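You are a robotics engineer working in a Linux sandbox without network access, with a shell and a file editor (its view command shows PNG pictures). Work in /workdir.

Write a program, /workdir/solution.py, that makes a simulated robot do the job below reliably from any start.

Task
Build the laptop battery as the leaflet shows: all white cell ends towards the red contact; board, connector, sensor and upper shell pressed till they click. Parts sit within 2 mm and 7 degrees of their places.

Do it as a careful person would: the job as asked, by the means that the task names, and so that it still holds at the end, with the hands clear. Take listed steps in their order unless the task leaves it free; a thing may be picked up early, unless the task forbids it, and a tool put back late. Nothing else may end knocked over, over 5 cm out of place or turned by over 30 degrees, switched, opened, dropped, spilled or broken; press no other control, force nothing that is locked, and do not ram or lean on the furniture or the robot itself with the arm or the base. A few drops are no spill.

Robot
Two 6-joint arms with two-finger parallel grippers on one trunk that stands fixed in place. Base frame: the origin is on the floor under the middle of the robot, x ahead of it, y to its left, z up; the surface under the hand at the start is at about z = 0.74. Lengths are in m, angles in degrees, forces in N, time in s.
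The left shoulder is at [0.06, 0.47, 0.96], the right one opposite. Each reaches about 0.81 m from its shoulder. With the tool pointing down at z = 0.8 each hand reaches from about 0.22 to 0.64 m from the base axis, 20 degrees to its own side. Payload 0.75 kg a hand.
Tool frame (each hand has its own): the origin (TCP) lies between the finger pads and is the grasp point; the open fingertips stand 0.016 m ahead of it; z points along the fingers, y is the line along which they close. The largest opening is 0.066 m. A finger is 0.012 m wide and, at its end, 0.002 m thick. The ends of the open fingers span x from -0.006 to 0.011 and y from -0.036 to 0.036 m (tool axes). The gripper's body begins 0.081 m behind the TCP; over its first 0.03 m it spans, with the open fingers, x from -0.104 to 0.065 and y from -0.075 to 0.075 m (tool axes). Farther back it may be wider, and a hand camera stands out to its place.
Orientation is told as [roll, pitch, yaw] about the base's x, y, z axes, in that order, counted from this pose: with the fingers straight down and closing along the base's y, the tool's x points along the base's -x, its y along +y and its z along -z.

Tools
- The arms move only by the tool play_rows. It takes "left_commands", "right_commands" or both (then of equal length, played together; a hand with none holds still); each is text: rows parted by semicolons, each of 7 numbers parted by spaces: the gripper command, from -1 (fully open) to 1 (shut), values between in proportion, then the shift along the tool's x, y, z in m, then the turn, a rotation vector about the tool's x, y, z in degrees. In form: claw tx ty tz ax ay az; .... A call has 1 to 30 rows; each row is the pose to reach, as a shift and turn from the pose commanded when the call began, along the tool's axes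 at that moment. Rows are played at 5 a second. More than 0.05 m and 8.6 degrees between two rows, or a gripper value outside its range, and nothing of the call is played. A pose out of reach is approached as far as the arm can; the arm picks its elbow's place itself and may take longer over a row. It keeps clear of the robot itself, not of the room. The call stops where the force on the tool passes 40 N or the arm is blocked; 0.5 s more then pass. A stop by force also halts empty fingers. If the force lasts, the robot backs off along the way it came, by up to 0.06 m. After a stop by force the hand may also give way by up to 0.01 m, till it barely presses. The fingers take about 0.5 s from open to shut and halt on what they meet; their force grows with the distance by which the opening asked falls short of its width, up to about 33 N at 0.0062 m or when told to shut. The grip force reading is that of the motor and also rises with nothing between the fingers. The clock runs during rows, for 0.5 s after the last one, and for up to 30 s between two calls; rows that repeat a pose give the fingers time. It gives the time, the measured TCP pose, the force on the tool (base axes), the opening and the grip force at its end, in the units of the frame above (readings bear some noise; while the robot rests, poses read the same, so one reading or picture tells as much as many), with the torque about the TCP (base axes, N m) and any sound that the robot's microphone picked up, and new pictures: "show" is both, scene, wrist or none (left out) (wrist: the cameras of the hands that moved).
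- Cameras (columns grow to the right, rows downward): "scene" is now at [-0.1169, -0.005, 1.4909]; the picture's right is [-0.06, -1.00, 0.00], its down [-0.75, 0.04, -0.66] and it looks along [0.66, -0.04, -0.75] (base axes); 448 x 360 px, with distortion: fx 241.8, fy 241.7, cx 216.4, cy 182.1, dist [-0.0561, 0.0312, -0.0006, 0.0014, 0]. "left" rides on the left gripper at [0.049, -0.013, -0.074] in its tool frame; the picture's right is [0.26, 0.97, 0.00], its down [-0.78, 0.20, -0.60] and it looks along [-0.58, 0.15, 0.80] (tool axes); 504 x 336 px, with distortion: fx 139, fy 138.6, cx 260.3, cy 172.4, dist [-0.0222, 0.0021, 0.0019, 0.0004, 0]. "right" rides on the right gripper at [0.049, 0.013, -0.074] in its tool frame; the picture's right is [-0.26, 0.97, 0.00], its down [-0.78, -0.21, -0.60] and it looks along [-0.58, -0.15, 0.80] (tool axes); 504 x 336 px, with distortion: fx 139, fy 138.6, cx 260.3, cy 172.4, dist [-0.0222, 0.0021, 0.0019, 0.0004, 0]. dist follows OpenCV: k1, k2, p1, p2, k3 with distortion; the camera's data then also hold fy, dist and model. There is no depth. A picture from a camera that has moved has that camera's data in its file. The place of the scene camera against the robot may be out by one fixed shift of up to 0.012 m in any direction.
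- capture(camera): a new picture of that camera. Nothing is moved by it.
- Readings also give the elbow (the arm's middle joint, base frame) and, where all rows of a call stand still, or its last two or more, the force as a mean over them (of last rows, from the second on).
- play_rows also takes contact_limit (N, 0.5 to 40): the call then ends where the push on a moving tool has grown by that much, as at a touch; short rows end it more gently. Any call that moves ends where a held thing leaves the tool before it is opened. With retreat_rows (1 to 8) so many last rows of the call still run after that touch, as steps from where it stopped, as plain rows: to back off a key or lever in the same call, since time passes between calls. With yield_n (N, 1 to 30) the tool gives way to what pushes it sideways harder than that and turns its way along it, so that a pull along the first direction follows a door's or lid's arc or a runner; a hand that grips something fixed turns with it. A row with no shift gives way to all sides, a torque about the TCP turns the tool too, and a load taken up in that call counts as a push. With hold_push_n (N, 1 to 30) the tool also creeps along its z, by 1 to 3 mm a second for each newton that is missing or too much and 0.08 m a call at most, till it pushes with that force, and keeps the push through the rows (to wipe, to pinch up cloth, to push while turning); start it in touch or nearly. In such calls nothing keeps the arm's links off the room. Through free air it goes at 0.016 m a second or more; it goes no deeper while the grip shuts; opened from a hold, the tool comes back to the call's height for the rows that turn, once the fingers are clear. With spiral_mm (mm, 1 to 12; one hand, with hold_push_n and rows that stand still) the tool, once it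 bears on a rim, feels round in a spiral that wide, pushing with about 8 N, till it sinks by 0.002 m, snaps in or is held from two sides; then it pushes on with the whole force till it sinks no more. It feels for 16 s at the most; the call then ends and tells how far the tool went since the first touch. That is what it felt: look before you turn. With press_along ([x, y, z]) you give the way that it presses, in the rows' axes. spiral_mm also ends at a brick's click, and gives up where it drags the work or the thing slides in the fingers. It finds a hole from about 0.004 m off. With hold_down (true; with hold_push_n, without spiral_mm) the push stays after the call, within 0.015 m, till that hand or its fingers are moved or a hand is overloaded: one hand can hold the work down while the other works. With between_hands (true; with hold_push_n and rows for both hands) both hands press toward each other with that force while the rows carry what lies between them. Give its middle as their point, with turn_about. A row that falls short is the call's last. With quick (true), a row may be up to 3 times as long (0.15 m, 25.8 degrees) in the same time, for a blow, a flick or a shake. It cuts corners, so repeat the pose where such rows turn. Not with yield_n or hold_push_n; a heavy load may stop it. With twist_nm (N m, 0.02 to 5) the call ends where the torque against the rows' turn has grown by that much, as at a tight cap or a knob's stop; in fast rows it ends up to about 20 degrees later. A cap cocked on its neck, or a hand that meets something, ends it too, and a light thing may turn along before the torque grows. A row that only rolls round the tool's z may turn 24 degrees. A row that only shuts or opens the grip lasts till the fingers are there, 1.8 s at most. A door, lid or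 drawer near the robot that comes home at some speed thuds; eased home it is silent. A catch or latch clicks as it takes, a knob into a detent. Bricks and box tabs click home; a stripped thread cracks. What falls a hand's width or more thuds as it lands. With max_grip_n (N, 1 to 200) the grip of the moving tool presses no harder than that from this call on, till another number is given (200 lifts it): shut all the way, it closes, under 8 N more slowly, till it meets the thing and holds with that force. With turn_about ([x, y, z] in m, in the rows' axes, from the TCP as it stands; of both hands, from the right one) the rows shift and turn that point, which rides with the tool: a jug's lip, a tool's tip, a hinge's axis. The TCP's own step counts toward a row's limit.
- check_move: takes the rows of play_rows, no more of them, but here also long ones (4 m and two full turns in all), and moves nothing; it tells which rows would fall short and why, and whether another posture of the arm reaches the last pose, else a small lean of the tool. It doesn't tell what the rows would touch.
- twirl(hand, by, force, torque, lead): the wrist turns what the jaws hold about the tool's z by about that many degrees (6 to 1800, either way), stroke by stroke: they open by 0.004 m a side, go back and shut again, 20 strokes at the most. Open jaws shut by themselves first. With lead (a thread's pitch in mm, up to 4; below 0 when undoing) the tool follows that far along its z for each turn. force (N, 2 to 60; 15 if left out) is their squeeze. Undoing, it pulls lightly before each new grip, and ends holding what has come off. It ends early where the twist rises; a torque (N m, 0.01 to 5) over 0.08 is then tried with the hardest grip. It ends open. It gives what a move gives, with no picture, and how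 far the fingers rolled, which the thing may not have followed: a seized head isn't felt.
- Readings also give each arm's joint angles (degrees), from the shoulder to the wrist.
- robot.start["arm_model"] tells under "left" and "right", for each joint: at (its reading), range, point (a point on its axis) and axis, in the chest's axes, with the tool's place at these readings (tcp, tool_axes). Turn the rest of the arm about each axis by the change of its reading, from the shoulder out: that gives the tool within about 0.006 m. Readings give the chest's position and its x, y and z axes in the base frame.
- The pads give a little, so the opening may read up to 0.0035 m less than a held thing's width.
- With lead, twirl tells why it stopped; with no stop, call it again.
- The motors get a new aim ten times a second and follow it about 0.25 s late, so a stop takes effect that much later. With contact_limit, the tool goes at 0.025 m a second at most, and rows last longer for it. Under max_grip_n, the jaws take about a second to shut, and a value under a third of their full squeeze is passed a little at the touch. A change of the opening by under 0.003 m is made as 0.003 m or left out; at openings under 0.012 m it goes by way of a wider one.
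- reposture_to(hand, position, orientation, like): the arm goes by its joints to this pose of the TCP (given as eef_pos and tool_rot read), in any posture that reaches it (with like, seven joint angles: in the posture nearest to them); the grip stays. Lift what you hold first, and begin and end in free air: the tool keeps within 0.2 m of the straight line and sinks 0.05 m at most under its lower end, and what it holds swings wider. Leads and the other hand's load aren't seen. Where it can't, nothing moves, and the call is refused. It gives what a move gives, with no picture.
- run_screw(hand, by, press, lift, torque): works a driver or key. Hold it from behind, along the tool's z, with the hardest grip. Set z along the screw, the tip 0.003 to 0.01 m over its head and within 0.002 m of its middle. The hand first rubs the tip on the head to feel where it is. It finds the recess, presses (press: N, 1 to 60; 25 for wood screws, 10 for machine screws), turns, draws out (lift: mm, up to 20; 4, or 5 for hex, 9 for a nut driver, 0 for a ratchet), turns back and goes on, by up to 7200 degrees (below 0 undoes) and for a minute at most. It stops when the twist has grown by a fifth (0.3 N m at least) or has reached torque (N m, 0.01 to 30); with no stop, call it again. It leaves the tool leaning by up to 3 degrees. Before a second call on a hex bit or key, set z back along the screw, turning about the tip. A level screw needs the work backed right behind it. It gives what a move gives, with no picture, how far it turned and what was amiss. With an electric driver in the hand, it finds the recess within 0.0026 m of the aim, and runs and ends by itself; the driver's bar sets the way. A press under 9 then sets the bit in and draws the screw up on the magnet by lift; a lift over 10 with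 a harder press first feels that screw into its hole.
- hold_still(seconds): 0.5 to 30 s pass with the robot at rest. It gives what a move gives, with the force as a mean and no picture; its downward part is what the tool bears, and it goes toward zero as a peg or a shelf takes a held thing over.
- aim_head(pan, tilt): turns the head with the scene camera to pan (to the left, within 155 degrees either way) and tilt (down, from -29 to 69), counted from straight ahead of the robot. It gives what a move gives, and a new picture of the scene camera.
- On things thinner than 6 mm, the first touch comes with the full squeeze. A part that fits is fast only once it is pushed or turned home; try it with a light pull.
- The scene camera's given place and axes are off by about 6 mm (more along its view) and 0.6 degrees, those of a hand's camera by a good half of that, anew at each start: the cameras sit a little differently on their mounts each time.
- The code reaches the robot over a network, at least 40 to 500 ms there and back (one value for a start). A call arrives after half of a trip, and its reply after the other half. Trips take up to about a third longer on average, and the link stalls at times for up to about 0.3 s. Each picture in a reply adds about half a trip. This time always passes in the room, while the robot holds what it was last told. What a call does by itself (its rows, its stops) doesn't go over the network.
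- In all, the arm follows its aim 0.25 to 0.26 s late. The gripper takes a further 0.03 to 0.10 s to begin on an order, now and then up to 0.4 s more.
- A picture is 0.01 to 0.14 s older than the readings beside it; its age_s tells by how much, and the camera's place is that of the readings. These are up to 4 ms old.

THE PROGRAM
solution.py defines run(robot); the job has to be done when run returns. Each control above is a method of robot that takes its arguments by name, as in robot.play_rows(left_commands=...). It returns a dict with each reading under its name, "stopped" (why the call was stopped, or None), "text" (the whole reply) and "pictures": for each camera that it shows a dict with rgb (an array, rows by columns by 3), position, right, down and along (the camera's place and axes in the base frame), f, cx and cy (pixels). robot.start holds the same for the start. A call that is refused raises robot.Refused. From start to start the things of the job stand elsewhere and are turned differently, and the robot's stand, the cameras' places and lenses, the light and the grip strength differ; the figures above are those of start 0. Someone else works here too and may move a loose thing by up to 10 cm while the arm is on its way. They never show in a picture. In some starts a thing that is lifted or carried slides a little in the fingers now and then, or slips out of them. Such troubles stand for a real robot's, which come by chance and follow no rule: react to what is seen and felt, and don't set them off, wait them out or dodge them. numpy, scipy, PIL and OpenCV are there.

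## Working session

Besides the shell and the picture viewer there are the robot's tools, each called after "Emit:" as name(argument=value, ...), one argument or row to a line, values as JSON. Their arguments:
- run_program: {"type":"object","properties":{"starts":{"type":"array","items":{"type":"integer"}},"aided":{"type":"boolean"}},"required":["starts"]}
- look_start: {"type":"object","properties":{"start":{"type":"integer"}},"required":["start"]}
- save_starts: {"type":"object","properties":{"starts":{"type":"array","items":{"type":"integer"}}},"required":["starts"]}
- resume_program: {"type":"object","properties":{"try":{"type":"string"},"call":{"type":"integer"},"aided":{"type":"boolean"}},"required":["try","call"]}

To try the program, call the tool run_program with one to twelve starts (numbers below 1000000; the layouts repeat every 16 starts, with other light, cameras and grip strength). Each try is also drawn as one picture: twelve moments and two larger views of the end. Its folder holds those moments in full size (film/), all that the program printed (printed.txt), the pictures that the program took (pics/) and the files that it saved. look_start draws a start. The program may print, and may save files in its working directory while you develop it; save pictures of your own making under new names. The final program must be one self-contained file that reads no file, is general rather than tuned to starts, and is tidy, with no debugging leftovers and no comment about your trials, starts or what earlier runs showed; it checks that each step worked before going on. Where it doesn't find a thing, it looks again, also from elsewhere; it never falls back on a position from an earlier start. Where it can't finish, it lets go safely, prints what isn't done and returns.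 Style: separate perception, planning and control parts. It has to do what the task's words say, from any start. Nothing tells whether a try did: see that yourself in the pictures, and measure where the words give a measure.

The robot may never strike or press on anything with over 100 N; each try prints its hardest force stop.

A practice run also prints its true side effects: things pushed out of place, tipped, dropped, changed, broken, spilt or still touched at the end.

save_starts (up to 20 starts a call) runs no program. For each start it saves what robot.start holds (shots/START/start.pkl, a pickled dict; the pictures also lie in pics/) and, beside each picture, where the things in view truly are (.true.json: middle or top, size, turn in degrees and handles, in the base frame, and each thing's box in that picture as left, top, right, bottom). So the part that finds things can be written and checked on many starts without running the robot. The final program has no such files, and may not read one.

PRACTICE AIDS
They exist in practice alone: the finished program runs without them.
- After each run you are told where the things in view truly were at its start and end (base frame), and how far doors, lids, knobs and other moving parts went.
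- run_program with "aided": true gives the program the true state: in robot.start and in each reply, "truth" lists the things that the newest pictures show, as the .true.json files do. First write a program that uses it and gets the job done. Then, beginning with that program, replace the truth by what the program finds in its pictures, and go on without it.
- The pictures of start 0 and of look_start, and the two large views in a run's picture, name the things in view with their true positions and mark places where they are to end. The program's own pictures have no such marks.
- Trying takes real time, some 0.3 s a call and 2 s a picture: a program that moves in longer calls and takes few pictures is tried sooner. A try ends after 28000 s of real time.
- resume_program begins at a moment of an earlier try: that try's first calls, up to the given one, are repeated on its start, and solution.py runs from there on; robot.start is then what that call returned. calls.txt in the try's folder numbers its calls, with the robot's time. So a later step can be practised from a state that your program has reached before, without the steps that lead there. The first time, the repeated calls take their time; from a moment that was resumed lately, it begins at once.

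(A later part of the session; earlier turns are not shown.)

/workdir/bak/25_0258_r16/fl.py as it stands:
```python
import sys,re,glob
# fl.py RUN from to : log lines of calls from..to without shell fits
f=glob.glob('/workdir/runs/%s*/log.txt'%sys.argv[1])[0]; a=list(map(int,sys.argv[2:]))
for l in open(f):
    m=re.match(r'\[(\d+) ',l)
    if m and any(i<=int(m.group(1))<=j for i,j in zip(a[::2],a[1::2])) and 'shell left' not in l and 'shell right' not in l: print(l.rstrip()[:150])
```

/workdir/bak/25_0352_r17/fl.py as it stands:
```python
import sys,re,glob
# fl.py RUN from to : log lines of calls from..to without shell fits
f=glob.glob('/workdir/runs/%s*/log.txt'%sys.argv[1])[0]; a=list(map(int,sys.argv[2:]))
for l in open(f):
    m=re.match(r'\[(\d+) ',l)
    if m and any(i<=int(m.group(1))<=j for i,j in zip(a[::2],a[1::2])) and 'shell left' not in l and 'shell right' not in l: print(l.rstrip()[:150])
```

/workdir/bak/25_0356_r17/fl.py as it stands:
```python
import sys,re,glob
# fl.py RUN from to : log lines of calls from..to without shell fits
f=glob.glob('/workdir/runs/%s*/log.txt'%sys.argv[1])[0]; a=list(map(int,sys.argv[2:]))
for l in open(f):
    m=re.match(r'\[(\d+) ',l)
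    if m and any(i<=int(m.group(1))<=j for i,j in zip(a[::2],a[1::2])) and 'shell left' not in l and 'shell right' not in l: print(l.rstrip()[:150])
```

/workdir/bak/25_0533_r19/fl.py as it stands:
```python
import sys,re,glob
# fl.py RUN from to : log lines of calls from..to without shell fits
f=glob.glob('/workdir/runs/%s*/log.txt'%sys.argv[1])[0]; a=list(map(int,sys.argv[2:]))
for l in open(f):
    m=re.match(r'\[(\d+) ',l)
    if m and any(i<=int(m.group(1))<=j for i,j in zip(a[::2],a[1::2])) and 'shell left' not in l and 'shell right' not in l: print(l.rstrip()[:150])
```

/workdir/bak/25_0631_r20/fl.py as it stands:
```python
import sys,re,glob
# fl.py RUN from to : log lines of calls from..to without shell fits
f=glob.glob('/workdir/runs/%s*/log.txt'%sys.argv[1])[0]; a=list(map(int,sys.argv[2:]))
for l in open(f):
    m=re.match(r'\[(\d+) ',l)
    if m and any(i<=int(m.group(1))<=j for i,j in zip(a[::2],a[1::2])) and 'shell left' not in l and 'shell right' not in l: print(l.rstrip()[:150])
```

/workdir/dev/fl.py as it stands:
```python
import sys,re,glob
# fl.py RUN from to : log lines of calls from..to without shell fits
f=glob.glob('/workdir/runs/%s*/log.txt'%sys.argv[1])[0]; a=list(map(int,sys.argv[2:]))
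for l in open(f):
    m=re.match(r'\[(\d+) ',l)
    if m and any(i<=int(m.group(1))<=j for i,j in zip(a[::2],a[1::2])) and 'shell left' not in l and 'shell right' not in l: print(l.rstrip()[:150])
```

```bash
cd /workdir && python3 dev/sl.py 020_start105 0,1 5000; python3 dev/sl.py 020_start99 4 5000; python3 dev/sl.py 020_start107 0,1,2,3,4,5,6 6000
```

```text
##### 020_start105 
 STEP0@103 
  [31] plan 4.4 RL @-1.4 g38.9/40.0 
  [40] plan 4.0 RL 
  [47] plan 1.3 L @-0.5 g3.0/4.0 
  [58] plan 0.8 L | d(2.4 b3.8 a-0.3) s(1.7 b0.5) h(5.5) LV(1.2 1.2) DN(-0.3 -0.5) REV(-0.4 -0.0 1.5 -0.4 -0.0 1.5) True 
 STEP1@208 
  [73] plan 3.3 R @-0.1 g3.0/4.0 
  [81] plan 6.2 RR 
  [88] plan 3.3 R @-0.3 g3.0/4.0 
  [96] plan 2.9 R | d(6.9 b4.4 a3.7) | d(7.2 b5.8 a4.5) | d(2.0 b1.8 a-0.0) s(1.7 b-0.7) h(5.0) LV(0.8 0.9) DN(0.7 0.3) REV(-0.0 -0.0 0.2 0.2 -0.0 0.4) True
##### 020_start99 
 STEP4@510 
  [215] plan inf  pull right [639.3 -171.1 758.5] [0.4 0.1 -0.9] [-26.0 0.0 -0 
  [216] plan inf  pull right [646.3 -176.3 762.6] [0.4 0.1 -0.9] [-63.0 -2.4 - pulled [-1.1 -1.5 4.5] T:the control.. it was seen found(0.72,572,-135,748) (-0.81,561,-18 
  [238] plan 5.4 RL~ @-4.1 g0.0/18.0 T:the fingers..ontrol board 
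  [248] plan 10.6 RL~ @-4.2 T:the fingers..ontrol board 
  [256] plan 10.4 RL~ 
  [257] plan 11.9 RL~ T:the control..be picked up found(0.57,562,-137,748) (-0.39,568,-87 
  [277] plan 6.2 RL~ 
  [278] plan 10.8 RL~ @-4.5 T:the fingers..ontrol board 
  [287] plan 10.6 RL~ 
  [288] plan 11.2 RL~ 
  [289] plan 14.7 RL~ T:the control..be picked up found(0.35,562,-137,748) (-0.35,568,-84 
  [311] plan 6.8 RL~ 
  [312] plan 17.3 RL~ @-4.0 T:the fingers..ontrol board 
  [323] plan 11.4 RL~ @-2.4 g0.0/18.0 T:the fingers..ontrol board 
  [335] plan 10.6 RL~ T:the control..be picked up found(0.12,562,-137,747) (-0.46,554,-19 
  [355] plan 7.2 RL~ 
  [356] plan 13.9 RL~ STOPPED stopped in row 6 (right hand): the force on the tool T:the right a.. was stopped 
  [362] plan 10.8 RL~ @-5.1 T:the fingers..ontrol board 
  [373] plan 10.8 RL~ 
  [374] plan 11.4 RL~ T:the control..be picked up real 1150 cpu 106
##### 020_start107 
 STEP0@98 
  [32] plan 4.1 RL @-0.1 g2.9/4.0 
  [38] plan 3.7 RL 
  [45] plan 0.9 L @-0.8 g2.9/4.0 
  [57] plan 0.5 L | d(1.8 b3.3 a-0.5) s(2.1 b0.9) h(5.0) LV(-0.5 -0.6) DN(-0.5 -0.5) REV(-0.0 0.0 1.0 -0.0 0.0 1.0) True 
 STEP1@195 
  [71] plan 4.1 RL @-0.1 g2.9/4.0 
  [79] plan 3.8 RL 
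  [86] plan 1.0 L @-0.6 g2.9/4.0 
  [96] plan 0.5 L | d(2.3 b1.8 a-0.2) s(2.6 b0.7) h(6.6) LV(2.0 2.2) DN(1.8 1.8) DN(1.1 1.4) DN(1.2 1.4) REV(0.0 -0.2 0.5 0.3 -0.2 0.6) True 
 STEP2@292 
  [119] plan 4.8 RL @-1.4 g39.0/40.0 
  [132] plan 4.5 RL 
  [139] plan 1.8 L @-0.4 g2.9/4.0 
  [148] plan 1.4 L | d(4.1 b5.3 a-0.6) s(1.3 b0.1) h(5.0) LV(0.2 0.2) DN(0.1 -0.2) REV(0.0 0.0 1.2 0.1 0.0 1.0) True 
 STEP3@383 
  [164] plan 1.6 R @-0.2 g2.9/4.0 
  [172] plan 1.8 R | d(3.1 b2.3 a-0.4) s(2.9 b1.3) s(2.9 b1.4) s(3.0 b1.3) h(7.7) LV(3.5 3.6) DN(3.5 3.2) DN(2.0 1.8) DN(1.7 1.6) REV(-0.3 -0.1 0.9 -0.3 -0.1 0.9) True 
 STEP4@445 
  [197] plan 6.9 RL~ @-0.7 g17.3/18.0 
  [205] plan 3.1 RL~ @1.4 g4.2/6.2 
  [218] plan 1.0 L | d(1.0 b2.0 a0.1) s(1.9 b-0.5) h(5.1) LV(2.1 1.8) DN(1.7 -0.5) p6 p8 p10 p12 *snap* p14 
 STEP5@527 
  [238] plan 5.9 LR~ 
  [239] plan 6.1 LR~ @-0.1 g33.0/34.0 
  [251] plan 5.7 LR~ @0.1 g5.4/6.0 
  [264] plan 2.8 R felt toe 7.2 heel 7.3 back 0.4 across 0.6 error -1.8 | d(5.1 b2.1 a1.8) s(4.6 b0.7) h(8.0) s(4.4 b0.3) h(7.5) h(6.7) h(8.2) s(4.4 b0.2) h(7.2) h(7.1) h(7.7) LV(5.2 5.3) DN(4.5 4.6) *snap* p6 
 STEP6@622 
  [288] plan 9.2 RLR~ @-1.7 g17.3/18.0 
  [297] plan 8.7 RLR~ 
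  [304] plan 6.6 LR~ @-1.7 g15.0/16.0 
  [315] plan 6.2 LR~ @-0.8 g5.4/6.0 
  [327] plan 2.3 R felt toe 6.9 heel 7.0 back 1.0 across 0.0 error -2.1 | d(4.8 b2.7 a0.7) s(4.6 b1.1) h(5.9) LV(2.6 2.6) DN(2.2 2.3) DN(2.3 2.2) p6 p8 p10 p12 p14 p16 p18 p20 p22 STOPPED stopped in row 2 (right hand): the force on the tool T:the right a.. was stopped 
  [356] plan 7.6 RR 
  [364] plan 3.6 R @0.2 g5.4/6.0 
  [372] plan 2.6 R felt toe 6.5 heel 6.6 back 0.5 across -2.3 error -2.5 | d(4.5 b3.6 a0.9) s(5.2 b2.9) s(4.4 b3.3) s(4.4 b3.2) h(6.4) LV(3.1 3.1) DN(1.8 2.0) p6 p8 p10 p12 p14 p16 p18 p20 STOPPED stopped in row 2 (right hand): the force on the tool T:the right a.. was stopped 
  [400] plan 9.8 R felt toe 6.8 heel 6.8 back -0.9 across -0.6 error -2.2 | d(4.9 b3.7 a0.5) s(5.5 b2.9) s(4.5 b3.5) s(4.4 b3.6) h(6.4) LV(3.2 3.2) DN(1.8 1.9) p6 p8 p10 p12 p14 p16 p18 p20 REV(-0.3 -0.0 0.4 -0.3 -0.0 0.4) True p6 p8 p10 p12 p14 p16 p18 REV(0.1 -0.2 -0.9 0.1 -0.2 -0.9) True p6 p8 p10 p12 p14 p16 p18 REV(0.5 -0.2 -0.3 0.4 -0.2 -0.2) True p6 p8 p10 p12 p14 p16 p18 REV(0.3 -0.1 -0.5 0.2 -0.1 -0.4) True 
  [476] plan 17.0 R pull left [533.6 -19.7 771.1] [0.4 -0.4 -0.8] [-88.0 -0.3 -0 pulled [7.4 2.5 6.3] T:the heat se.. it was seen found(0.33,532,-40,745) (0.27,532,-25,7 
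  [499] plan inf  pull right [510.2 -25.0 761.2] [0.2 0.2 -1.0] [42.2 -46.8 -0 T:the heat se.. it was seen found(0.22,530,-28,751) (0.19,530,-12,7 
  [524] plan 14.9 RR 
  [526] plan 19.9 RLR~ @-1.5 g14.7/16.0 
  [537] plan 13.7 RR 
  [545] plan 10.5 R @0.0 g5.4/6.0 
  [551] plan 10.2 R felt toe 7.6 heel 7.7 back 0.8 across -1.4 error -1.4 | d(8.2 b3.0 a1.8) | d(3.6 b3.0 a-0.4) s(3.9 b0.5) h(5.7) LV(2.6 2.7) DN(2.6 2.6) DN(2.5 2.3) p6 p8 p10 p12 p14 p16 p18 p20 p22 p24 p26 REV(0.3 -0.0 2.2 0.2 -0.0 2.3) True p6 p8 p10 p12 p14 p16 p18 p20 p22 REV(0.4 0.2 1.4 0.4 0.2 1.5) True OUT OF TIME real 1734 cpu 126
```

```bash
cd /workdir && cat src/f_plan.py
```

```text
# ======================================================================================
# Planning: grasps, room for the hand, and ways through the air
# ======================================================================================

FINGER_POINTS = np.array([(x, y, z) for z in (16, 13, 10, 6, 1, -6, -16, -32, -55)
                          for x in np.linspace(max(-2.1 - 0.37 * (16 - z), -25.6), 7.8 + 0.22 * (16 - z), 3)
                          for y in (0.1 + 0.102 * (16 - z), 1.5 + 0.44 * (16 - max(z, -38)))])
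BODY = Shape().box((-104, 68), (-75, 75), (-125, -79), BLACK).box((-45, 45), (-45, 45), (-240, -111), BLACK)
BODY_CORNERS = np.array([(x, y, -79) for x in np.linspace(-104, 68, 8) for y in np.linspace(-75, 75, 7)]
                        + [(x, y, -125) for x in (-104, -18, 68) for y in (-75, 0, 75)]
                        + [(x, y, z) for x in (-45, 45) for y in (-45, 45) for z in (-170, -240)])
BODY_POINTS = np.array([*itertools.product((-34, -3, 28), np.linspace(-76, 76, 7), [-77]),
                        *itertools.product((-34, 28), (-76, -38, 38, 76), [-108]),
                        *itertools.product((42, 64), (-25, 0, 25), [-66]), (64, -25, -92), (64, 25, -92),
                        *itertools.product((-62, -85), (-24, 0, 24), [-82]),
                        *itertools.product([-118], (-24, 0, 24), (-98, -135)),
                        *itertools.product((-42, 42), (-42, 0, 42), (-170, -240))])


def finger_cloud(openings):
    """The points of both fingers, for each opening."""
    one = FINGER_POINTS + np.multiply.outer(np.asarray(openings, float) / 2, Y)[..., None, :]
    return np.concatenate([one, one * [1, -1, 1]], -2)


def hand_cloud(opening):
    return np.r_[finger_cloud(opening), BODY_POINTS]


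def clearance(points, solids):
    """The least distance of each set of points from (shape, pose) solids, up to 30 mm."""
    flat = points.reshape(-1, 3)
    least = np.full(len(flat), 30.0)
    for shape, T in solids:
        corners = apply(T, np.concatenate(shape.corners))
        near = np.flatnonzero(flat[:, 2] < corners[:, 2].max() + 30)
        near = near[((flat[near] > corners.min(0) - 30) & (flat[near] < corners.max(0) + 30)).all(1)]
        if len(near):
            least[near] = np.minimum(least[near], shape.clearance(apply(inv(T), flat[near])))
    return least.reshape(points.shape[:-1]).min(-1)


def pointing(tip, yaw=0.0, lean=0.0, towards=0.0):
    """The tool pose with the fingertips at a place, pointing down and, by lean, towards a heading."""
    return shift(tip) @ turn(Z, towards) @ turn(Y, -lean) @ turn(Z, yaw - towards) @ DOWN @ inv(TIP)


def drawn_back(tool, way):
    return tool @ shift(0, 0, -way)


def spread_for(width):
    """The opening with which fingers come to a part of that width."""
    return np.minimum(np.where(width < 10, width + 12, width + 9.5), OPEN)


def loosened(kind, width):
    """The opening with which fingers leave a part."""
    return np.minimum(width + (4 if kind is CELL else 9), OPEN)


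def hands_apart(tool, width, tools, widths):
    """How much room a hand leaves each of some others on one part, while either is open."""
    room = np.full(len(tools), np.inf)
    for opening, openings in (width, spread_for(widths)), (spread_for(width), widths):
        theirs, mine = inv(tool) @ tools, inv(tools) @ tool
        bodies = np.minimum(BODY.clearance(apply(theirs, BODY_CORNERS)), BODY.clearance(apply(mine, BODY_CORNERS)))
        room = np.minimum(room, bodies.min(1) / 3 - 3)
        for points, gap in ((apply(theirs, finger_cloud(openings)), opening),
                            (apply(mine, finger_cloud(opening)), openings[:, None])):
            room = np.minimum(room, BODY.clearance(points).min(1) - 6)
            points[..., 1] = np.abs(points[..., 1]) - gap / 2
            room = np.minimum(room, FINGERS[1].clearance(points).min(1))
    return room


class Grasp(collections.namedtuple("Grasp", "arm tool width in_air", defaults=[False])):
    """An arm's hold on a part: the tool's pose in the part's frame, the width in the fingers,
    and whether the part is taken from the other hand or from the table."""


class Grasps:
    """All ways to hold a kind of part, with a cost for being off the middle or aslant."""

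    def __init__(self, kind):
        half, found = kind.half, []
        for close, entry, side in itertools.product(range(3), range(3), (-1, 1)):
            if close == entry or half[close] > 29 or (kind in (CELL, LID) and (close, entry, side) != (0, 2, 1)):
                continue
            along = 3 - close - entry
            last = half[along] - 5
            offsets = np.linspace(-last, last, 2 * int(last / 12) + 3)
            if kind is BOARD and close == 0:
                offsets = CHIPS if entry == 2 else ()
            across, normal = np.eye(3)[close], side * np.eye(3)[entry]
            for lean, offset, flip in itertools.product(range(-40, 41, 10), offsets, (-1, 1)):
                corner = 5 * abs(np.sin(np.radians(lean)))
                depth = min({CELL: 12.0, LID: 9.0}.get(kind, 7.0), 2 * half[entry] - corner)
                ahead = apply(turn(across, lean), -normal)
                tip = normal * (half[entry] - depth) + offset * np.eye(3)[along]
                axes = np.c_[np.cross(flip * across, ahead), flip * across, ahead]
                cost = (lean / (35 if half[entry] > 4 else 25)) ** 2 + 2 * (offset / (half[along] + 15)) ** 2
                found.append((pose(axes, tip) @ inv(TIP), 2 * half[close], cost))
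        self.tools, self.widths, self.costs = map(np.array, zip(*found))
        self.spun = kind.alike[:, None] @ self.tools
        self.sides = kind.alike if kind is CELL else [UPRIGHT, FACE_UP, FACE_DOWN, *(turn(X, a) for a in (90, 180, 270))]

    def side_for(self, tool):
        """How a part comes to lie when it is set down by a hand that holds it so."""
        return min(self.sides, key=lambda side: (side @ tool)[2, 2])

    def passing(self, tool, width):
        """For each grasp: the cost of taking the part over with it from a hand that holds it so,
        and the tool pose for that."""
        spun = self.spun[::1 + len(self.spun) // 20]
        apart = np.degrees(np.arccos((spun[..., :3, 2] @ tool[:3, 2]).clip(-1, 1)))
        able = (apart > 65) & (apart < 135) & (np.linalg.norm((spun @ TIP - tool @ TIP)[..., :3, 3], axis=-1) > 5)
        room = np.zeros(able.shape)
        room[able] = hands_apart(tool, width, spun[able], np.broadcast_to(self.widths, able.shape)[able])
        room /= np.where(np.abs(spun[..., :3, 1] @ tool[:3, 1]) > 0.8, 4, 1)
        cost = np.where(room > 1, 2 / room.clip(1, 6) + ((apart - 95) / 50) ** 2, np.inf)
        return cost.min(0), spun[cost.argmin(0), np.arange(len(self.tools))]

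    def cost_like(self, tool):
        return self.costs[np.linalg.norm((self.spun - tool)[..., :3, :] / (1, 1, 1, 30), axis=(2, 3)).min(0).argmin()]

    @functools.lru_cache(maxsize=None)
    def passing_from(self, index):
        return self.passing(self.tools[index], self.widths[index])


GRASPS = {kind: Grasps(kind) for kind in KINDS}


class Entry:
    """The way of a part into its seat with one end, the toe, ahead of the other, the heel.
    deep: how high the toe is as it slides. low, slant: its height and the share of the tilt as the heel goes in.
    Neither may bring the part to bear on its catch. last: where it is let go; a cell's fingers must stay
    above the parts beside it."""

    State = collections.namedtuple("State", "toe heel back across")

    def __init__(self, kind, seat, end):
        self.kind, self.seat, self.end = kind, seat, end
        self.toe, self.heel = (shift(0, side * kind.half[1], -kind.half[2]) for side in (end, -end))
        self.ahead, self.aside = end * seat[:3, 1], seat[:3, 0]
        rise = 2 * kind.half[1] * np.sin(np.radians(kind.tilt))
        self.deep = max(kind.mouth - rise, kind.catch - 0.3 * rise)
        self.slant = min(0.6, (kind.mouth - kind.catch - 2.4) / (0.7 * rise))
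        self.low = max(self.deep - 1, kind.catch - 0.3 * self.slant * rise - 0.5)
        self.last = self.pose(11.5, across=-1) if kind is CELL else seat

    def pose(self, height, tilt=0.0, back=0.0, across=0.0, yaw=0.0):
        """The part with its toe that far over, behind and beside its place, and a share of the tilt."""
        tilted = about(self.toe, [0, 0, 0, -self.end * tilt * self.kind.tilt, 0, 0])
        return self.seat @ shift(across, -self.end * back, height) @ tilted @ turn(Z, yaw)

    def state(self, T):
        toe, heel = ((inv(self.seat @ point) @ T @ point)[:3, 3] for point in (self.toe, self.heel))
        return self.State(toe[2], heel[2], -self.end * toe[1], toe[0])


class Planner:
    """Plans within what the bench knows."""

    REGRASP, FEW = 2.0, 14

    def __init__(self, bench, arms):
        self.bench, self.arms, self.tried = bench, arms, []

    def other(self, arm):
        return self.arms[1] if arm is self.arms[0] else self.arms[0]

    @staticmethod
    def closeness(tools, poses, way):
        """For a stack of tool poses: from 0 for each that is far from some poses to 1 for each that is the same."""
        return sum(np.exp(-np.linalg.norm((tools - T)[..., :3, :] / (0.6, 0.6, 0.6, way), axis=(-2, -1))) for T in poses)

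    def stand_cost(self, arm, tools, openings, but=None, spare=1.0):
        """What it costs to have the tool at a stack of poses; infinite where it cannot be.
        Plans for later keep something to spare, so that a closer look does not upset them."""
        cost, able = np.full(tools.shape[:-2], np.inf), tools[..., 2, 2] < -0.6 - 0.06 * spare
        margin = np.zeros(able.shape)
        margin[able] = np.minimum(arm.calibration.margin(tools[able]),
                                  arm.calibration.margin(drawn_back(tools[able], 35)) + 1)
        able &= margin > 2.5 * spare
        if able.any():
            solids, chosen = self.bench.solids(but), tools[able]
            tips, body = apply(chosen, finger_cloud(np.broadcast_to(openings, able.shape)[able])), apply(chosen, BODY_POINTS)
            beside = clearance(tips, solids)
            over = np.minimum(clearance(body, solids), body[..., 2].min(1) - TABLE_Z)
            cramped = self.bench.clutter.cost(tips, body) if self.bench.clutter else 0
            cost[able] = np.where((tips[..., 2].min(1) > TABLE_Z - 5 + 2 * spare) & (beside > spare - 0.8) & (over > 6 * spare),
                                  2 / (1 + beside.clip(0)) ** 2 + 8 / over.clip(3) + 4 / margin[able].clip(2)
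                                  + 3 * (1 + chosen[:, 2, 2]) + cramped + 10 * self.closeness(chosen, arm.mishaps, 60),
                                  np.inf)
        return cost

    def pick_costs(self, arm, part, but=None):
        """For each symmetry and grasp. A grasp like one that has been tried in vain costs more, and
        so does one with a finger higher than the other: a cell would roll out under it."""
        grasps = GRASPS[part.kind]
        tools = part.lying @ grasps.spun
        return (self.stand_cost(arm, tools, spread_for(grasps.widths), but or part) + grasps.costs
                + 2 * self.closeness(tools, self.tried, 20) + 50 * np.abs(tools[..., 2, 1]) ** 3)

    def place_costs(self, arm, part, place, tools, widths, spare=1.0):
        """For each end that may lead, each symmetry and each of the tool poses."""
        kind, costs = part.kind, []
        tools = np.where((widths < 2 * kind.half[0] + 1)[:, None, None], kind.alike[:, None] @ tools, np.eye(4))
        entries = [Entry(kind, self.bench.seat(place), end) for end in (1, -1)]
        openings = loosened(kind, widths) + 4 * spare * (kind is CELL)
        home = self.stand_cost(arm, entries[0].last @ tools, openings, part, spare)
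        for entry in entries:
            costs.append(np.full(home.shape, np.inf))
            able = np.isfinite(home)
            leading = entry.pose(entry.deep, 1, 1.5) @ tools[able]
            costs[-1][able] = 0.6 * home[able] + 3 * self.closeness(leading, self.tried, 20) + 0.4 * self.stand_cost(
                arm, leading, np.broadcast_to(widths, able.shape)[able], part, spare)
        return np.array(costs)

    def entry(self, part, place):
        """The cost, the symmetry and the way for putting a part in as it is held; or None."""
        costs = self.place_costs(part.holder, part, place, inv(part.in_hand)[None], np.array([part.width]), 0.0)[..., 0]
        end, spin = np.unravel_index(costs.argmin(), costs.shape)
        if np.isfinite(costs.min()):
            return costs.min(), inv(part.kind.alike[spin]), Entry(part.kind, self.bench.seat(place), (1, -1)[end])

    def holds(self, part, place):
        """The least cost of bringing a part to its place, and the series of grasps for that: it may change
        hands twice, of which the first time by way of the table. If it is held, that grasp is the first."""
        grasps, plans, starts = GRASPS[part.kind], [(np.inf, None)], []
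        ends = {arm: self.place_costs(arm, part, place, grasps.tools, grasps.widths).min((0, 1)) + 2 * grasps.costs
                for arm in self.arms}
        if part.holder:
            held, direct = Grasp(part.holder, inv(part.in_hand), part.width), self.entry(part, place)
            starts.append((0.0, held, UPRIGHT, lambda: grasps.passing(held.tool, held.width)))
            plans += [(direct[0] + 2 * grasps.cost_like(held.tool), [held])] if direct else []
        for arm in () if part.holder else self.arms:
            costs = self.pick_costs(arm, part)
            spins, costs = part.kind.alike[costs.argmin(0)], costs.min(0)
            for k in {*self.cheapest(costs), *self.cheapest(costs + ends[arm])[:1]}:
                grasp = Grasp(arm, spins[k] @ grasps.tools[k], grasps.widths[k])
                starts.append((costs[k], grasp, spins[k], functools.partial(grasps.passing_from, k)))
                plans.append((costs[k] + ends[arm][k], [grasp]))
        best, fee = min(plans, key=lambda plan: plan[0]), self.REGRASP + 0.5 * part.regrasps
        starts.sort(key=lambda start: start[0])
        for cost, *start in starts:
            best = self.by_hand_over(part, ends, best, fee, cost + fee + 5 * (part.kind is LID), *start)
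        for cost, grasp, *_ in starts[:4]:
            best = self.by_stopover(part, ends, best, fee, cost + fee + grasps.cost_like(grasp.tool), grasp)
        return best

    def by_hand_over(self, part, ends, best, fee, start, grasp, spin, passing):
        """The best plan so far, or a better one in which the other hand takes over from that grasp."""
        grasps, giver, taker = GRASPS[part.kind], grasp.arm, self.other(grasp.arm)
        if start + min(ends[taker].min(), fee + ends[giver].min()) >= best[0]:
            return best
        onward, tools = passing()
        options = [(start + (onward + ends[taker])[k], k, None) for k in self.cheapest(onward + ends[taker])[:3]]
        for last in self.cheapest(ends[giver]) if part.kind not in (CELL, LID) else ():
            rest = start + fee + ends[giver][last]
            if rest < best[0]:
                via = onward + grasps.costs + grasps.passing_from(last)[0]
                options += [(rest + via[k], k, last) for k in self.cheapest(via)[:2]]
        for cost, k, last in sorted(options, key=lambda option: option[0]):
            series = [grasp, Grasp(taker, spin @ tools[k], grasps.widths[k], True)]
            series += [] if last is None else [Grasp(giver, spin @ grasps.tools[last], grasps.widths[last], True)]
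            if cost < best[0] and all(self.meeting(*pair) is not None for pair in zip(series, series[1:])):
                return cost, series
        return best

    def by_stopover(self, part, ends, best, fee, start, grasp):
        """The best plan so far, or a better one in which the part is set down from that grasp."""
        grasps, options = GRASPS[part.kind], []
        above = np.where((part.kind is CELL) | ((grasps.side_for(grasp.tool) @ grasps.tools)[:, 2, 2] < -0.7), 0, np.inf)
        for arm in self.arms:
            options += [(ends[arm][k], [Grasp(arm, grasps.tools[k], grasps.widths[k])])
                        for k in self.cheapest(ends[arm] + above)[:2]]
            for last in self.cheapest(np.where(above, ends[arm], np.inf))[:4] if start + fee + 1 < best[0] else ():
                via = fee + ends[arm][last] + grasps.costs + grasps.passing_from(last)[0] + above
                options += [(via[k], [Grasp(self.other(arm), grasps.tools[k], grasps.widths[k]),
                                      Grasp(arm, grasps.tools[last], grasps.widths[last], True)])
                            for k in self.cheapest(via)[:1]]
        for cost, series in sorted(options, key=lambda option: option[0]):
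            if start + cost + 1 < best[0] and (len(series) == 1 or self.meeting(*series) is not None):
                cost += start + self.stopover(part, grasp, series[0])[0]
                best = min(best, (cost, [grasp, *series]), key=lambda plan: plan[0])
        return best

    def cheapest(self, costs):
        order = np.argsort(costs)[:self.FEW]
        return order[np.isfinite(costs[order])].tolist()

    def trial_poses(self):
        chance, poses = np.random.default_rng(0), np.tile(np.eye(4), (20000, 1, 1))
        poses[:, :3, :3] = Rotation.random(len(poses), chance).as_matrix()
        poses[:, :3, 3] = chance.uniform((330, -50, 830), (420, 50, 980), (len(poses), 3))
        return poses

    def meeting(self, giving, taking):
        """A pose in the air for a part, at which both hands can hold it; or None."""
        poses = self.trial_poses
        for grasp in giving, taking:
            ahead = poses[:, :3, :3] @ grasp.tool[:3, 2]
            poses = poses[(ahead[:, 2] < -0.2) & (ahead[:, 1] * grasp.arm.sign < -0.3)]
        cost = 0.008 * poses[:, 2, 3]
        for grasp in giving, taking:
            tools, calibration = poses @ grasp.tool, grasp.arm.calibration
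            margin = np.minimum(calibration.margin(tools), calibration.margin(drawn_back(tools, 60)))
            body = apply(tools, BODY_CORNERS[[0, 6, 49, 55, 56, 58, 62, 64]]).min(1)
            able = (margin > 6) & (body[:, 2] > TABLE_Z + 50) & (body[:, 0] > 180)
            cost += np.where(able, 10 / margin.clip(1) + (1 + tools[:, 2, 2]) ** 2 + np.abs(tools[:, 0, 2] - 0.2), np.inf)
        return poses[cost.argmin()] if np.isfinite(cost).any() else None

    def room_for(self, part, poses):
        """How much bare table there is round a part at each of some poses."""
        points = apply(poses, part.kind.cloud)
        return np.minimum(self.bench.clutter.at(self.bench.clutter.room, points).min(1),
                          clearance(points, self.bench.solids(part)))

    def stopover(self, part, giving, taking=None):
        """The cost and the pose of a place on the table where a hand can set a part down, and
        where it can be taken again with a given grasp."""
        kind, chance, side = part.kind, np.random.default_rng(0), GRASPS[part.kind].side_for(giving.tool)
        poses = np.tile(np.eye(4), (8000, 1, 1))
        poses[:, :3, :3] = Chain.spin(2, chance.uniform(-180, 180, len(poses)))
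        poses[:, :2, 3] = chance.uniform((270, -300), (640, 300), (len(poses), 2))
        poses[:, 2, 3] = TABLE_Z + (kind.half[2] if kind is CELL else np.abs(side[2, :3]) @ kind.half)
        holds = [giving._replace(tool=side @ giving.tool)]
        holds += [taking if kind is CELL else taking._replace(tool=side @ taking.tool)] if taking else []
        for arm, tool, *_ in holds:
            poses = poses[arm.calibration.margin(poses @ tool) > 4]
        room = self.room_for(part, poses @ side) if len(poses) else np.zeros(0)
        poses, room = poses[room > 8][:300], room[room > 8][:300]
        cost = 12 / room + sum(self.stand_cost(arm, poses @ tool, spread_for(width), part) for arm, tool, width, _ in holds)
        return (cost.min(), poses[cost.argmin()] @ side) if np.isfinite(cost).any() else (np.inf, None)

    def touch(self, part, points, yaws=range(0, 360, 30)):
        """The cost, the arm and the tool pose for bringing shut fingers to the first of some points on a part,
        and on to the others."""
        tools = np.array([pointing(points[0], yaw, lean, towards) for yaw in yaws
                          for lean, towards in [(0, 0), *itertools.product(range(8, 49, 8), range(-90, 91, 15))]])
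        costs = np.array([np.mean([self.stand_cost(arm, shift(point - points[0]) @ tools, 0.0, part, 0.5)
                                   for point in points], 0) for arm in self.arms])
        arm, k = np.unravel_index(costs.argmin(), costs.shape)
        return costs.min(), self.arms[arm], tools[k]

    def pull(self, part):
        """A way to shift a part with the fingertips to where it is easier to grip, or at least nearer: the arm,
        the tool pose behind the part, the shift and where the part will then lie; or None."""
        def remoteness(T):
            return min(np.linalg.norm(T[:3, 3] - arm.chain.shoulder) for arm in self.arms)

        T, best = part.lying, (np.inf, None)
        for side in (shift(T[:3, 3]) @ turn(Z, heading(T[:3, 1]) + 90 * quarter) for quarter in range(4)):
            half = np.abs(apply(inv(side) @ T, np.concatenate(part.kind.shape.corners))).max(0)
            spread, options = 0.64 * (half[0] ** 2 + half[1] ** 2), []
            for lever, length in itertools.product(np.linspace(8 - half[1], half[1] - 8, 5) if half[1] > 40 else [0.0],
                                                   (18, 32, 55, 80)):
                share = length / (lever ** 2 + spread)
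                moved = Part(part.kind, about(side, [-share * spread, 0, 0, 0, 0, np.degrees(share * lever)]) @ T)
                pick = min(self.pick_costs(arm, moved, part).min() for arm in self.arms)
                cost = (min(pick, 15 + (remoteness(moved.lying) - remoteness(T)) / 20) + length / 60 + 2 * (half[0] > 2 * half[1])
                        + 0.3 * max(10 - self.room_for(part, moved.lying[None])[0], 0))
                options += [(cost, lever, length, moved.lying, gap) for gap in (16, 12, 8)]
            for cost, lever, length, lying, gap in sorted(options, key=lambda option: option[0]):
                if cost - gap / 4 + 0.5 < best[0]:
                    tip = apply(side, (half[0] + gap - 7 * (part.kind is CELL), lever, max(half[2] - 2, 3 - half[2])))
                    touch, arm, tool = self.touch(part, [tip, tip - (length + gap / 2) * side[:3, 0]])
                    if cost + touch - gap / 4 < best[0]:
                        best = cost + touch - gap / 4, (arm, tool, -(length + gap / 2) * side[:3, 0], lying)
        return best[1]

    def sights(self, arm, seed):
        """Five poses from which a hand sees much of the lower shell, in postures as unlike as may be."""
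        chance, shell = np.random.default_rng(seed), self.bench.shell
        tools = np.array([pointing(shell[:3, 3] + (x, arm.sign * y, z), *angles) for x, y, z, *angles in
                          chance.uniform((-90, 0, 55, -180, 0, -180), (30, 170, 90, 180, 30, 180), (2000, 6))])
        tools = tools[np.isfinite(self.stand_cost(arm, tools, OPEN))]
        seen = apply(inv(tools) @ shell, [(x, y, 10) for x in (-25, 25) for y in np.linspace(-110, 110, 12)])
        seen = ((abs(seen[..., 0] - 57) < 53) & (abs(seen[..., 1]) < 130)).sum(1)
        tools = tools[seen >= np.percentile(seen, 70)]
        q = arm.calibration.posture(tools) * [2, 2, 1, 2, 2, 0.6]
        chosen = [abs(q[:, 3:] - [0, 140, 0]).sum(1).argmin()]
        for _ in range(4):
            chosen.append(np.linalg.norm(q[:, None] - q[chosen], axis=2).min(1).argmax())
        return tools[sorted(chosen, key=lambda k: q[k, 5])]

    def best_sights(self, arm, tools, costs, apart):
        """Up to three of some poses for looking from, well apart from each other."""
        costs = (costs + self.stand_cost(arm, tools, OPEN) + self.bench.clutter.depth(apply(tools, hand_cloud(OPEN)))
                 + abs(arm.calibration.posture(tools)[:, 5]) / 90)
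        chosen = []
        while len(chosen) < 3 and costs.min() < 9:
            chosen.append(tools[costs.argmin()])
            costs[np.linalg.norm(tools[:, :2, 3] - chosen[-1][:2, 3], axis=1) < apart] = np.inf
        return chosen

    def tools_round(self, spot, low, high, lean, count):
        """Poses by chance, with the fingertips in a box round a spot on the table."""
        chance = np.random.default_rng(len(self.bench.decoys))
        offsets, angles = chance.uniform(low, high, (count, 3)), chance.uniform((-180, 0, -180), (180, lean, 180), (count, 3))
        return np.array([pointing(np.r_[spot[:2], TABLE_Z] + offset, *angle) for offset, angle in zip(offsets, angles)])

    def closer_sights(self, arm, spot):
        """Low poses from which a hand sees the table round a spot."""
        tools = self.tools_round(spot, (-110, -110, 70), (70, 110, 120), 30, 1000)
        aim = apply(inv(tools), [np.r_[spot[:2], TABLE_Z]])[:, 0]
        return self.best_sights(arm, tools, np.hypot(aim[:, 0] - 55, aim[:, 1]) / 20, 70)

    def side_sights(self, arm, part):
        """Poses from which a hand sees one of a part's long edges squarely and at full length."""
        T, half = part.lying, part.kind.half
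        tools, worth = self.tools_round(T[:3, 3], (-80, -80, 15), (80, 80, 60), 45, 6000), []
        for side in 1, -1:
            ends = apply(inv(tools) @ T, half * [(0, -1, side), (0, 1, side)])
            rays, seen = ends - arm.mount[:3, 3], apply(inv(arm.mount), ends)
            pixels = seen[..., :2] / seen[..., 2:].clip(1)
            free = np.isinf(cast(fingers(UPRIGHT, OPEN), arm.mount[:3, 3], rays.reshape(-1, 3))[0]).reshape(-1, 2)
            facing = -side * (rays.mean(1) * (T[:3, 2] @ tools[:, :3, :3])).sum(1) / np.linalg.norm(rays.mean(1), axis=1)
            shown = (facing > 0.5) & (free & (np.abs(pixels) < (1.5, 1.05)).all(-1)).all(1)
            worth.append(shown * facing * np.linalg.norm(pixels[:, 0] - pixels[:, 1], axis=1))
        worth = np.max(worth, 0) * (clearance(apply(tools, hand_cloud(OPEN)), self.bench.solids()) > 10)
        return self.best_sights(arm, tools, 1 / (worth + 1e-6), 30)

    def route(self, arm, goal):
        """Joint postures from where the arm is to a pose, on the lowest way that clears everything."""
        ends = arm.q, arm.calibration.posture(goal)
        held = [part for part in self.bench.parts if part.holder is arm]
        cloud = np.concatenate([hand_cloud(arm.opening)] + [apply(part.in_hand, part.kind.cloud) for part in held])
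        other, best = self.other(arm), None
        for height in (0, 70, 110, 160, 220) if self.bench.clutter else (100,):
            vias = [ends[0], *(self.raised(arm, q, height) for q in ends), ends[1]]
            path = np.concatenate([self.joint_steps(arm, a, b) for a, b in zip(vias, vias[1:]) if a is not b])
            if not self.bench.clutter:
                return path
            points = apply(arm.calibration.tool(np.r_[[ends[0]], path]), cloud)
            solid = np.minimum(clearance(points, self.bench.solids() + other.solids()), points[..., 2].min(1) - TABLE_Z)
            way, lack = [np.linalg.norm(points[:, 0] - points[k, 0], axis=1) for k in (0, -1)], 0
            for weight, room in (3, solid), (1, 30 - self.bench.clutter.depth(points - 20 * Z)):
                wanted = np.minimum(room[0] + 0.2 * way[0], room[-1] + 0.2 * way[1]).clip(max=31) - 3
                lack += weight * (wanted - room).clip(0).max()
            if lack <= 0:
                return path
            if best is None or lack < best[0] - 1:
                best = lack, path
        return best[1]

    @staticmethod
    def raised(arm, q, height):
        """The posture with the fingertips at least that high over the table."""
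        tool = arm.calibration.tool(q)
        lift = TABLE_Z + height - (tool @ TIP)[2, 3]
        if lift <= 0:
            return q
        inward = unit((arm.chain.shoulder - tool[:3, 3]) * (1, 1, 0))
        tools = np.array([shift(lift * Z + way * inward) @ tool for way in range(0, 100, 5)])
        return arm.calibration.posture(tools[arm.calibration.margin(tools).clip(max=4).argmax()]).clip(Chain.LOW, Chain.HIGH)

    @staticmethod
    def joint_steps(arm, a, b):
        sweep = arm.chain.forward(a + np.linspace(0, 1, 13)[:, None] * (b - a))
        length, angle = np.sum([distance(A, B) for A, B in zip(sweep, sweep[1:])], 0)
        count = int(max(length / 36, angle / 7.5)) + 1
        return a + np.linspace(0, 1, count + 1)[1:, None] * (b - a)
```

```bash
cd /workdir && python3 dev/fl.py 020_start105 58 230 | cut -c1-140
```

```text
[58 178]  fit 21 held minus contact agr 0.28 len 167 [-0.8 0.0 0.1 -0.2 0.2 -0.4] share 0.60 [0.0]
[58 178]    truth held err [0.4 0.4 -1.0] tool [0.3 0.5 1.0] start off 1.5 tilt 1
[58 178] plan minus contact 0.8 (left,False) [335.4 -21.6 772.0]
[59 184]  fit 23 held minus contact agr 0.01 len 170 [0.4 -0.0 0.2 2.1 -1.3 0.4] share 0.36 [0.0]
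[59 184]    truth held err [0.1 -0.5 0.5] tool [0.2 0.5 -0.5] start off 1.0 tilt 10
[60 187]  fit 25 held minus contact agr 0.03 len 174 [0.0 0.0 0.0 0.1 0.0 0.0] share 0.41 [0.0]
[60 187]    truth held err [0.4 -0.5 0.8] tool [0.5 0.5 -0.7] start off 1.0 tilt 12
[64 192] hover toe 12.9 heel 19.8 back 2.9 across -0.5
[65 194] dip toe 2.4 heel 9.4 back 3.8 across -0.3 wanted 2.1
[66 196] slide toe 1.7 heel 8.6 back 0.5 across 0.2
[67 197] heel toe 1.2 heel 5.5 back 0.6 across -0.4
[68 199] level toe 1.2 heel 1.2 back -0.3 across -0.7
[69 201]  fit 27 held minus contact agr 0.06 len 131 [0.0 0.0 -0.0 -0.1 0.1 0.1] share 0.35 [0.0]
[69 201]    truth held err [0.7 -0.5 -0.4] tool [0.7 0.4 0.4] start off 0.9 tilt 2
[69 201] down toe -0.3 heel -0.5 back 0.3 across -0.5
[73 208]  fit 29 lying minus contact agr 0.10 len 212 [0.0 -0.4 0.5 -0.1 0.0 -0.0] share 0.42 [0.0]
[73 208]    truth lying err [0.4 -0.4 1.6] tool [0.4 0.4 -1.6] start off 1.1 tilt 0
[73 208] review minus contact [-0.4 -0.0 1.5 -0.4 -0.0 1.5] True
[73 208] === STEP 1 bridge contact cpu 38
[73 208] plan bridge contact 3.3 (right,False) [472.5 -235.0 755.0]
[76 218]  fit 30 lying bridge contact agr 0.46 len 226 [0.6 -0.3 0.4 0.2 0.0 0.1] share 0.61 [0.0]
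[76 218]    truth lying err [1.1 -0.3 0.4] tool [-0.9 -0.3 -0.7] start off 0.5 tilt 0
[77 220]  fit 31 lying bridge contact agr 0.46 len 501 [0.0 -0.0 0.1 0.4 0.0 -0.1] share 0.60 [0.0]
[77 220]    truth lying err [1.1 -0.3 0.5] tool [-0.9 -0.3 -0.8] start off 1.2 tilt 0
[79 224] at the grasp right [0.0 1.0 -0.1]
[80 226] gap 3.0 of 4.0
[81 228]  fit 32 held bridge contact agr 0.19 len 249 [0.1 0.0 0.1 -0.5 -0.2 0.7] share -0.34 [0.0]
[81 228]    truth held err [1.5 -0.9 0.7] tool [-1.2 -0.9 -1.2] start off 2.1 tilt 1 UNSEEN
[81 228] plan bridge contact 6.2 (right,False) (right,False) [474.5 -233.9 782.7]
[82 234]  fit 33 held bridge contact agr 0.43 len 226 [0.1 0.0 0.1 1.6 0.7 -0.7] share -0.21 [0.0]
[82 234]    truth held err [1.0 -0.4 -0.7] tool [-1.3 -0.2 0.3] start off 1.4 tilt 1
[88 244]  fit 34 lying bridge contact agr 0.46 len 271 [0.4 0.2 0.5 0.2 -0.0 0.4] share 0.62 [0.0]
[88 244]    truth lying err [0.3 -0.6 0.4] tool [-0.3 -0.5 -0.5] start off 0.8 tilt 0
[88 244]  fit 35 lying bridge contact agr 0.28 len 291 [2.9 2.8 0.1 0.0 0.0 0.4] share -0.63 [0.0]
[88 244]    truth lying err [0.3 -8.7 -7.0] tool [-4.5 -8.5 5.6] start off 13.7 tilt 0 UNSEEN
[88 244]  fit 36 lying bridge contact agr 0.32 len 250 [1.2 -5.2 2.4 -0.1 -0.1 0.7] share 0.15 [0.0]
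[88 244]    truth lying err [3.6 4.7 -4.6] tool [-3.9 5.3 3.7] start off 12.5 tilt 0
[88 244] plan bridge contact 3.3 (right,False) [352.3 -146.6 749.4]
[89 246]  fit 37 lying bridge contact agr 0.47 len 225 [-0.5 -0.0 0.0 0.1 -0.1 0.1] share 0.64 [0.0]
[89 246]    truth lying err [-0.2 -0.6 0.4] tool [0.2 -0.7 -0.4] start off 0.8 tilt 0
[90 248]  fit 38 lying bridge contact agr 0.47 len 501 [-0.0 0.0 -1.2 -0.1 0.0 -0.0] share 0.73 [0.0]
[90 248]    truth lying err [-0.2 -0.6 -0.8] tool [-0.2 -0.7 0.8] start off 0.8 tilt 0
[94 254] at the grasp right [-0.5 -0.4 -0.3]
[95 256] gap 3.0 of 4.0
[96 258]  fit 39 held bridge contact agr 0.42 len 214 [0.3 0.0 0.1 1.1 0.1 -0.3] share -0.48 [0.0]
[96 258]    truth held err [0.3 -0.3 -1.3] tool [-0.8 -0.2 1.1] start off 1.5 tilt 0 UNSEEN
[96 258] plan bridge contact 2.9 (right,False) [351.3 -146.3 772.7]
[98 267]  fit 41 held bridge contact agr 0.39 len 184 [0.1 0.1 0.7 0.7 -0.7 -0.1] share -0.38 [0.0]
[98 267]    truth held err [-0.0 0.2 0.7] tool [0.3 -0.1 -0.6] start off 1.3 tilt 9 UNSEEN
[99 270]  fit 43 held bridge contact agr 0.38 len 188 [0.0 -0.0 0.1 -0.1 -0.2 0.1] share -0.21 [0.0]
[99 270]    truth held err [0.5 -0.1 0.1] tool [0.5 0.1 0.2] start off 0.5 tilt 10
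[103 276] hover toe 9.8 heel 16.6 back 0.3 across -2.3
[104 277] dip toe 6.9 heel 14.1 back 4.4 across 3.7 wanted 2.1
[106 280]  fit 45 held bridge contact agr 0.39 len 190 [-0.3 -0.0 0.0 -0.2 -0.1 0.1] share -0.34 [0.0]
[106 280]    truth held err [-0.6 0.3 0.7] tool [-0.2 -0.3 -0.9] start off 1.0 tilt 10 UNSEEN
[110 286] hover toe 10.7 heel 17.6 back 2.9 across -1.5
[111 288] dip toe 7.2 heel 14.5 back 5.8 across 4.5 wanted 2.1
[113 291]  fit 47 held bridge contact agr 0.42 len 191 [0.2 -0.0 0.1 -0.1 -0.2 -0.0] share -0.22 [0.0]
[113 291]    truth held err [-0.8 -0.7 0.7] tool [-0.3 0.7 -1.0] start off 1.4 tilt 11
[117 297] hover toe 15.8 heel 22.8 back 3.6 across 2.1
[118 300] dip toe 2.0 heel 9.2 back 1.8 across -0.0 wanted 2.1
[119 301] slide toe 1.7 heel 8.3 back -0.7 across 0.6
[120 303] heel toe 1.3 heel 5.0 back -1.6 across 0.7
[121 304] level toe 0.8 heel 0.9 back -0.9 across 0.5
[122 306]  fit 49 held bridge contact agr 0.22 len 196 [0.0 -0.0 0.0 -0.0 -0.1 0.0] share -0.76 [0.0]
[122 306]    truth held err [0.5 -0.8 0.5] tool [0.7 0.8 -0.3] start off 1.1 tilt 1 UNSEEN
[122 306] down toe 0.7 heel 0.3 back 0.0 across 0.2
[126 314]  fit 51 lying bridge contact agr 0.53 len 264 [0.0 0.1 -0.7 0.2 0.2 -0.3] share 0.07 [0.0]
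[126 314]    truth lying err [0.4 0.1 0.4] tool [0.5 -0.1 -0.2] start off 1.1 tilt 0
[126 314] review bridge contact [-0.0 -0.0 0.2 0.2 -0.0 0.4] True
[126 314] === STEP 2 bridge contact cpu 49
[126 314] plan bridge contact 4.3 (left,False) (right,False) [382.5 160.0 755.0]
[129 326]  fit 52 lying bridge contact agr 0.07 len 179 [-7.0 -4.7 0.3 0.0 0.0 0.7] share -0.20 [0.0]
[129 326]    truth lying err [-117.5 164.3 4.3] tool [202.0 2.9 -3.9] start off 202.0 tilt 0 UNSEEN
[129 326] TROUBLE the bridge contact is not where it was seen
[143 369] found bridge contact (0.09,365,262,749) (0.07,408,-282,754) (0.01,475,75,760) (-0.01,360,288,742) (-0.03,482,75,744)
[164 437] found bridge contact (0.31,482,65,760) (0.01,798,105,742) (-0.01,405,-282,755) (-0.01,482,75,744) (-0.02,365,148,755)
[164 437] plan bridge contact 4.6 (left,False) (right,False) [482.5 65.0 760.1]
[165 446]  fit 53 lying bridge contact agr 0.31 len 253 [1.9 22.5 -2.5 -6.5 -1.5 -5.3] share -2.33 [0.0]
[165 446]    truth lying err [-8.6 96.5 6.6] tool [94.3 1.5 -23.3] start off 75.3 tilt 0 UNSEEN
[165 446] TROUBLE the bridge contact is not where it was seen
[185 506] found bridge contact (0.11,478,78,751) (0.01,405,-282,755) (-0,798,105,742) (-0.01,365,148,755) (-0.02,478,68,760)
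[185 506] plan bridge contact 4.8 (left,False) (right,False) [477.5 77.5 751.0]
[186 516]  fit 54 lying bridge contact agr 0.28 len 220 [2.8 5.9 0.6 1.4 0.7 34.9] share 0.00 [0.0]
[186 516]    truth lying err [-12.7 92.4 0.6] tool [64.4 67.5 -0.4] start off 87.9 tilt 0
[186 516] plan bridge contact 4.3 (left,False) (right,False) [480.3 83.4 751.6]
[187 522]  fit 55 lying bridge contact agr 0.25 len 247 [7.3 -7.1 -0.5 0.1 -0.1 0.9] share 0.36 [0.0]
[187 522]    truth lying err [-5.4 85.3 0.1] tool [-85.1 7.7 0.7] start off 93.3 tilt 0
[188 523]  fit 56 lying bridge contact agr 0.36 len 238 [-0.7 -7.4 -7.0 0.8 -0.1 -0.1] share 0.06 [0.0]
[188 523]    truth lying err [-6.1 77.9 -6.9] tool [-77.9 6.3 6.3] start off 85.5 tilt 0
[195 533] at the grasp left [-2.3 1.7 -4.7]
[195 533] TROUBLE the fingers do not get to the bridge contact
[197 536] plan bridge contact inf None [486.9 68.9 744.1]
[197 536] pull left [485.3 50.7 767.5] [0.3 0.0 -1.0] [0.2 40.0 -0.0]
[198 542]  fit 57 lying bridge contact agr 0.35 len 163 [-1.3 -0.3 0.3 3.3 -1.3 -0.5] share -0.10 [0.0]
[198 542]    truth lying err [-7.5 77.6 -3.0] tool [7.6 77.6 0.3] start off 78.2 tilt 0
[202 552] pulled [-9.0 -6.3 0.7]
[206 558]  fit 58 lying bridge contact agr 0.23 len 297 [-6.6 -20.5 -0.3 0.4 0.1 0.4] share 0.12 [0.0]
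[206 558]    truth lying err [-24.6 101.4 -7.6] tool [25.4 101.5 3.7] start off 123.4 tilt 4
[206 558] plan bridge contact 4.5 (left,False) (right,False) [480.4 80.4 747.4]
[208 567]  fit 59 lying bridge contact agr 0.34 len 236 [8.8 2.3 -1.4 0.3 -0.5 0.2] share -0.48 [0.0]
[208 567]    truth lying err [-15.9 103.8 -8.7] tool [-15.7 -103.7 9.2] start off 104.6 tilt 4 UNSEEN
[208 567] TROUBLE the bridge contact is not where it was seen
```

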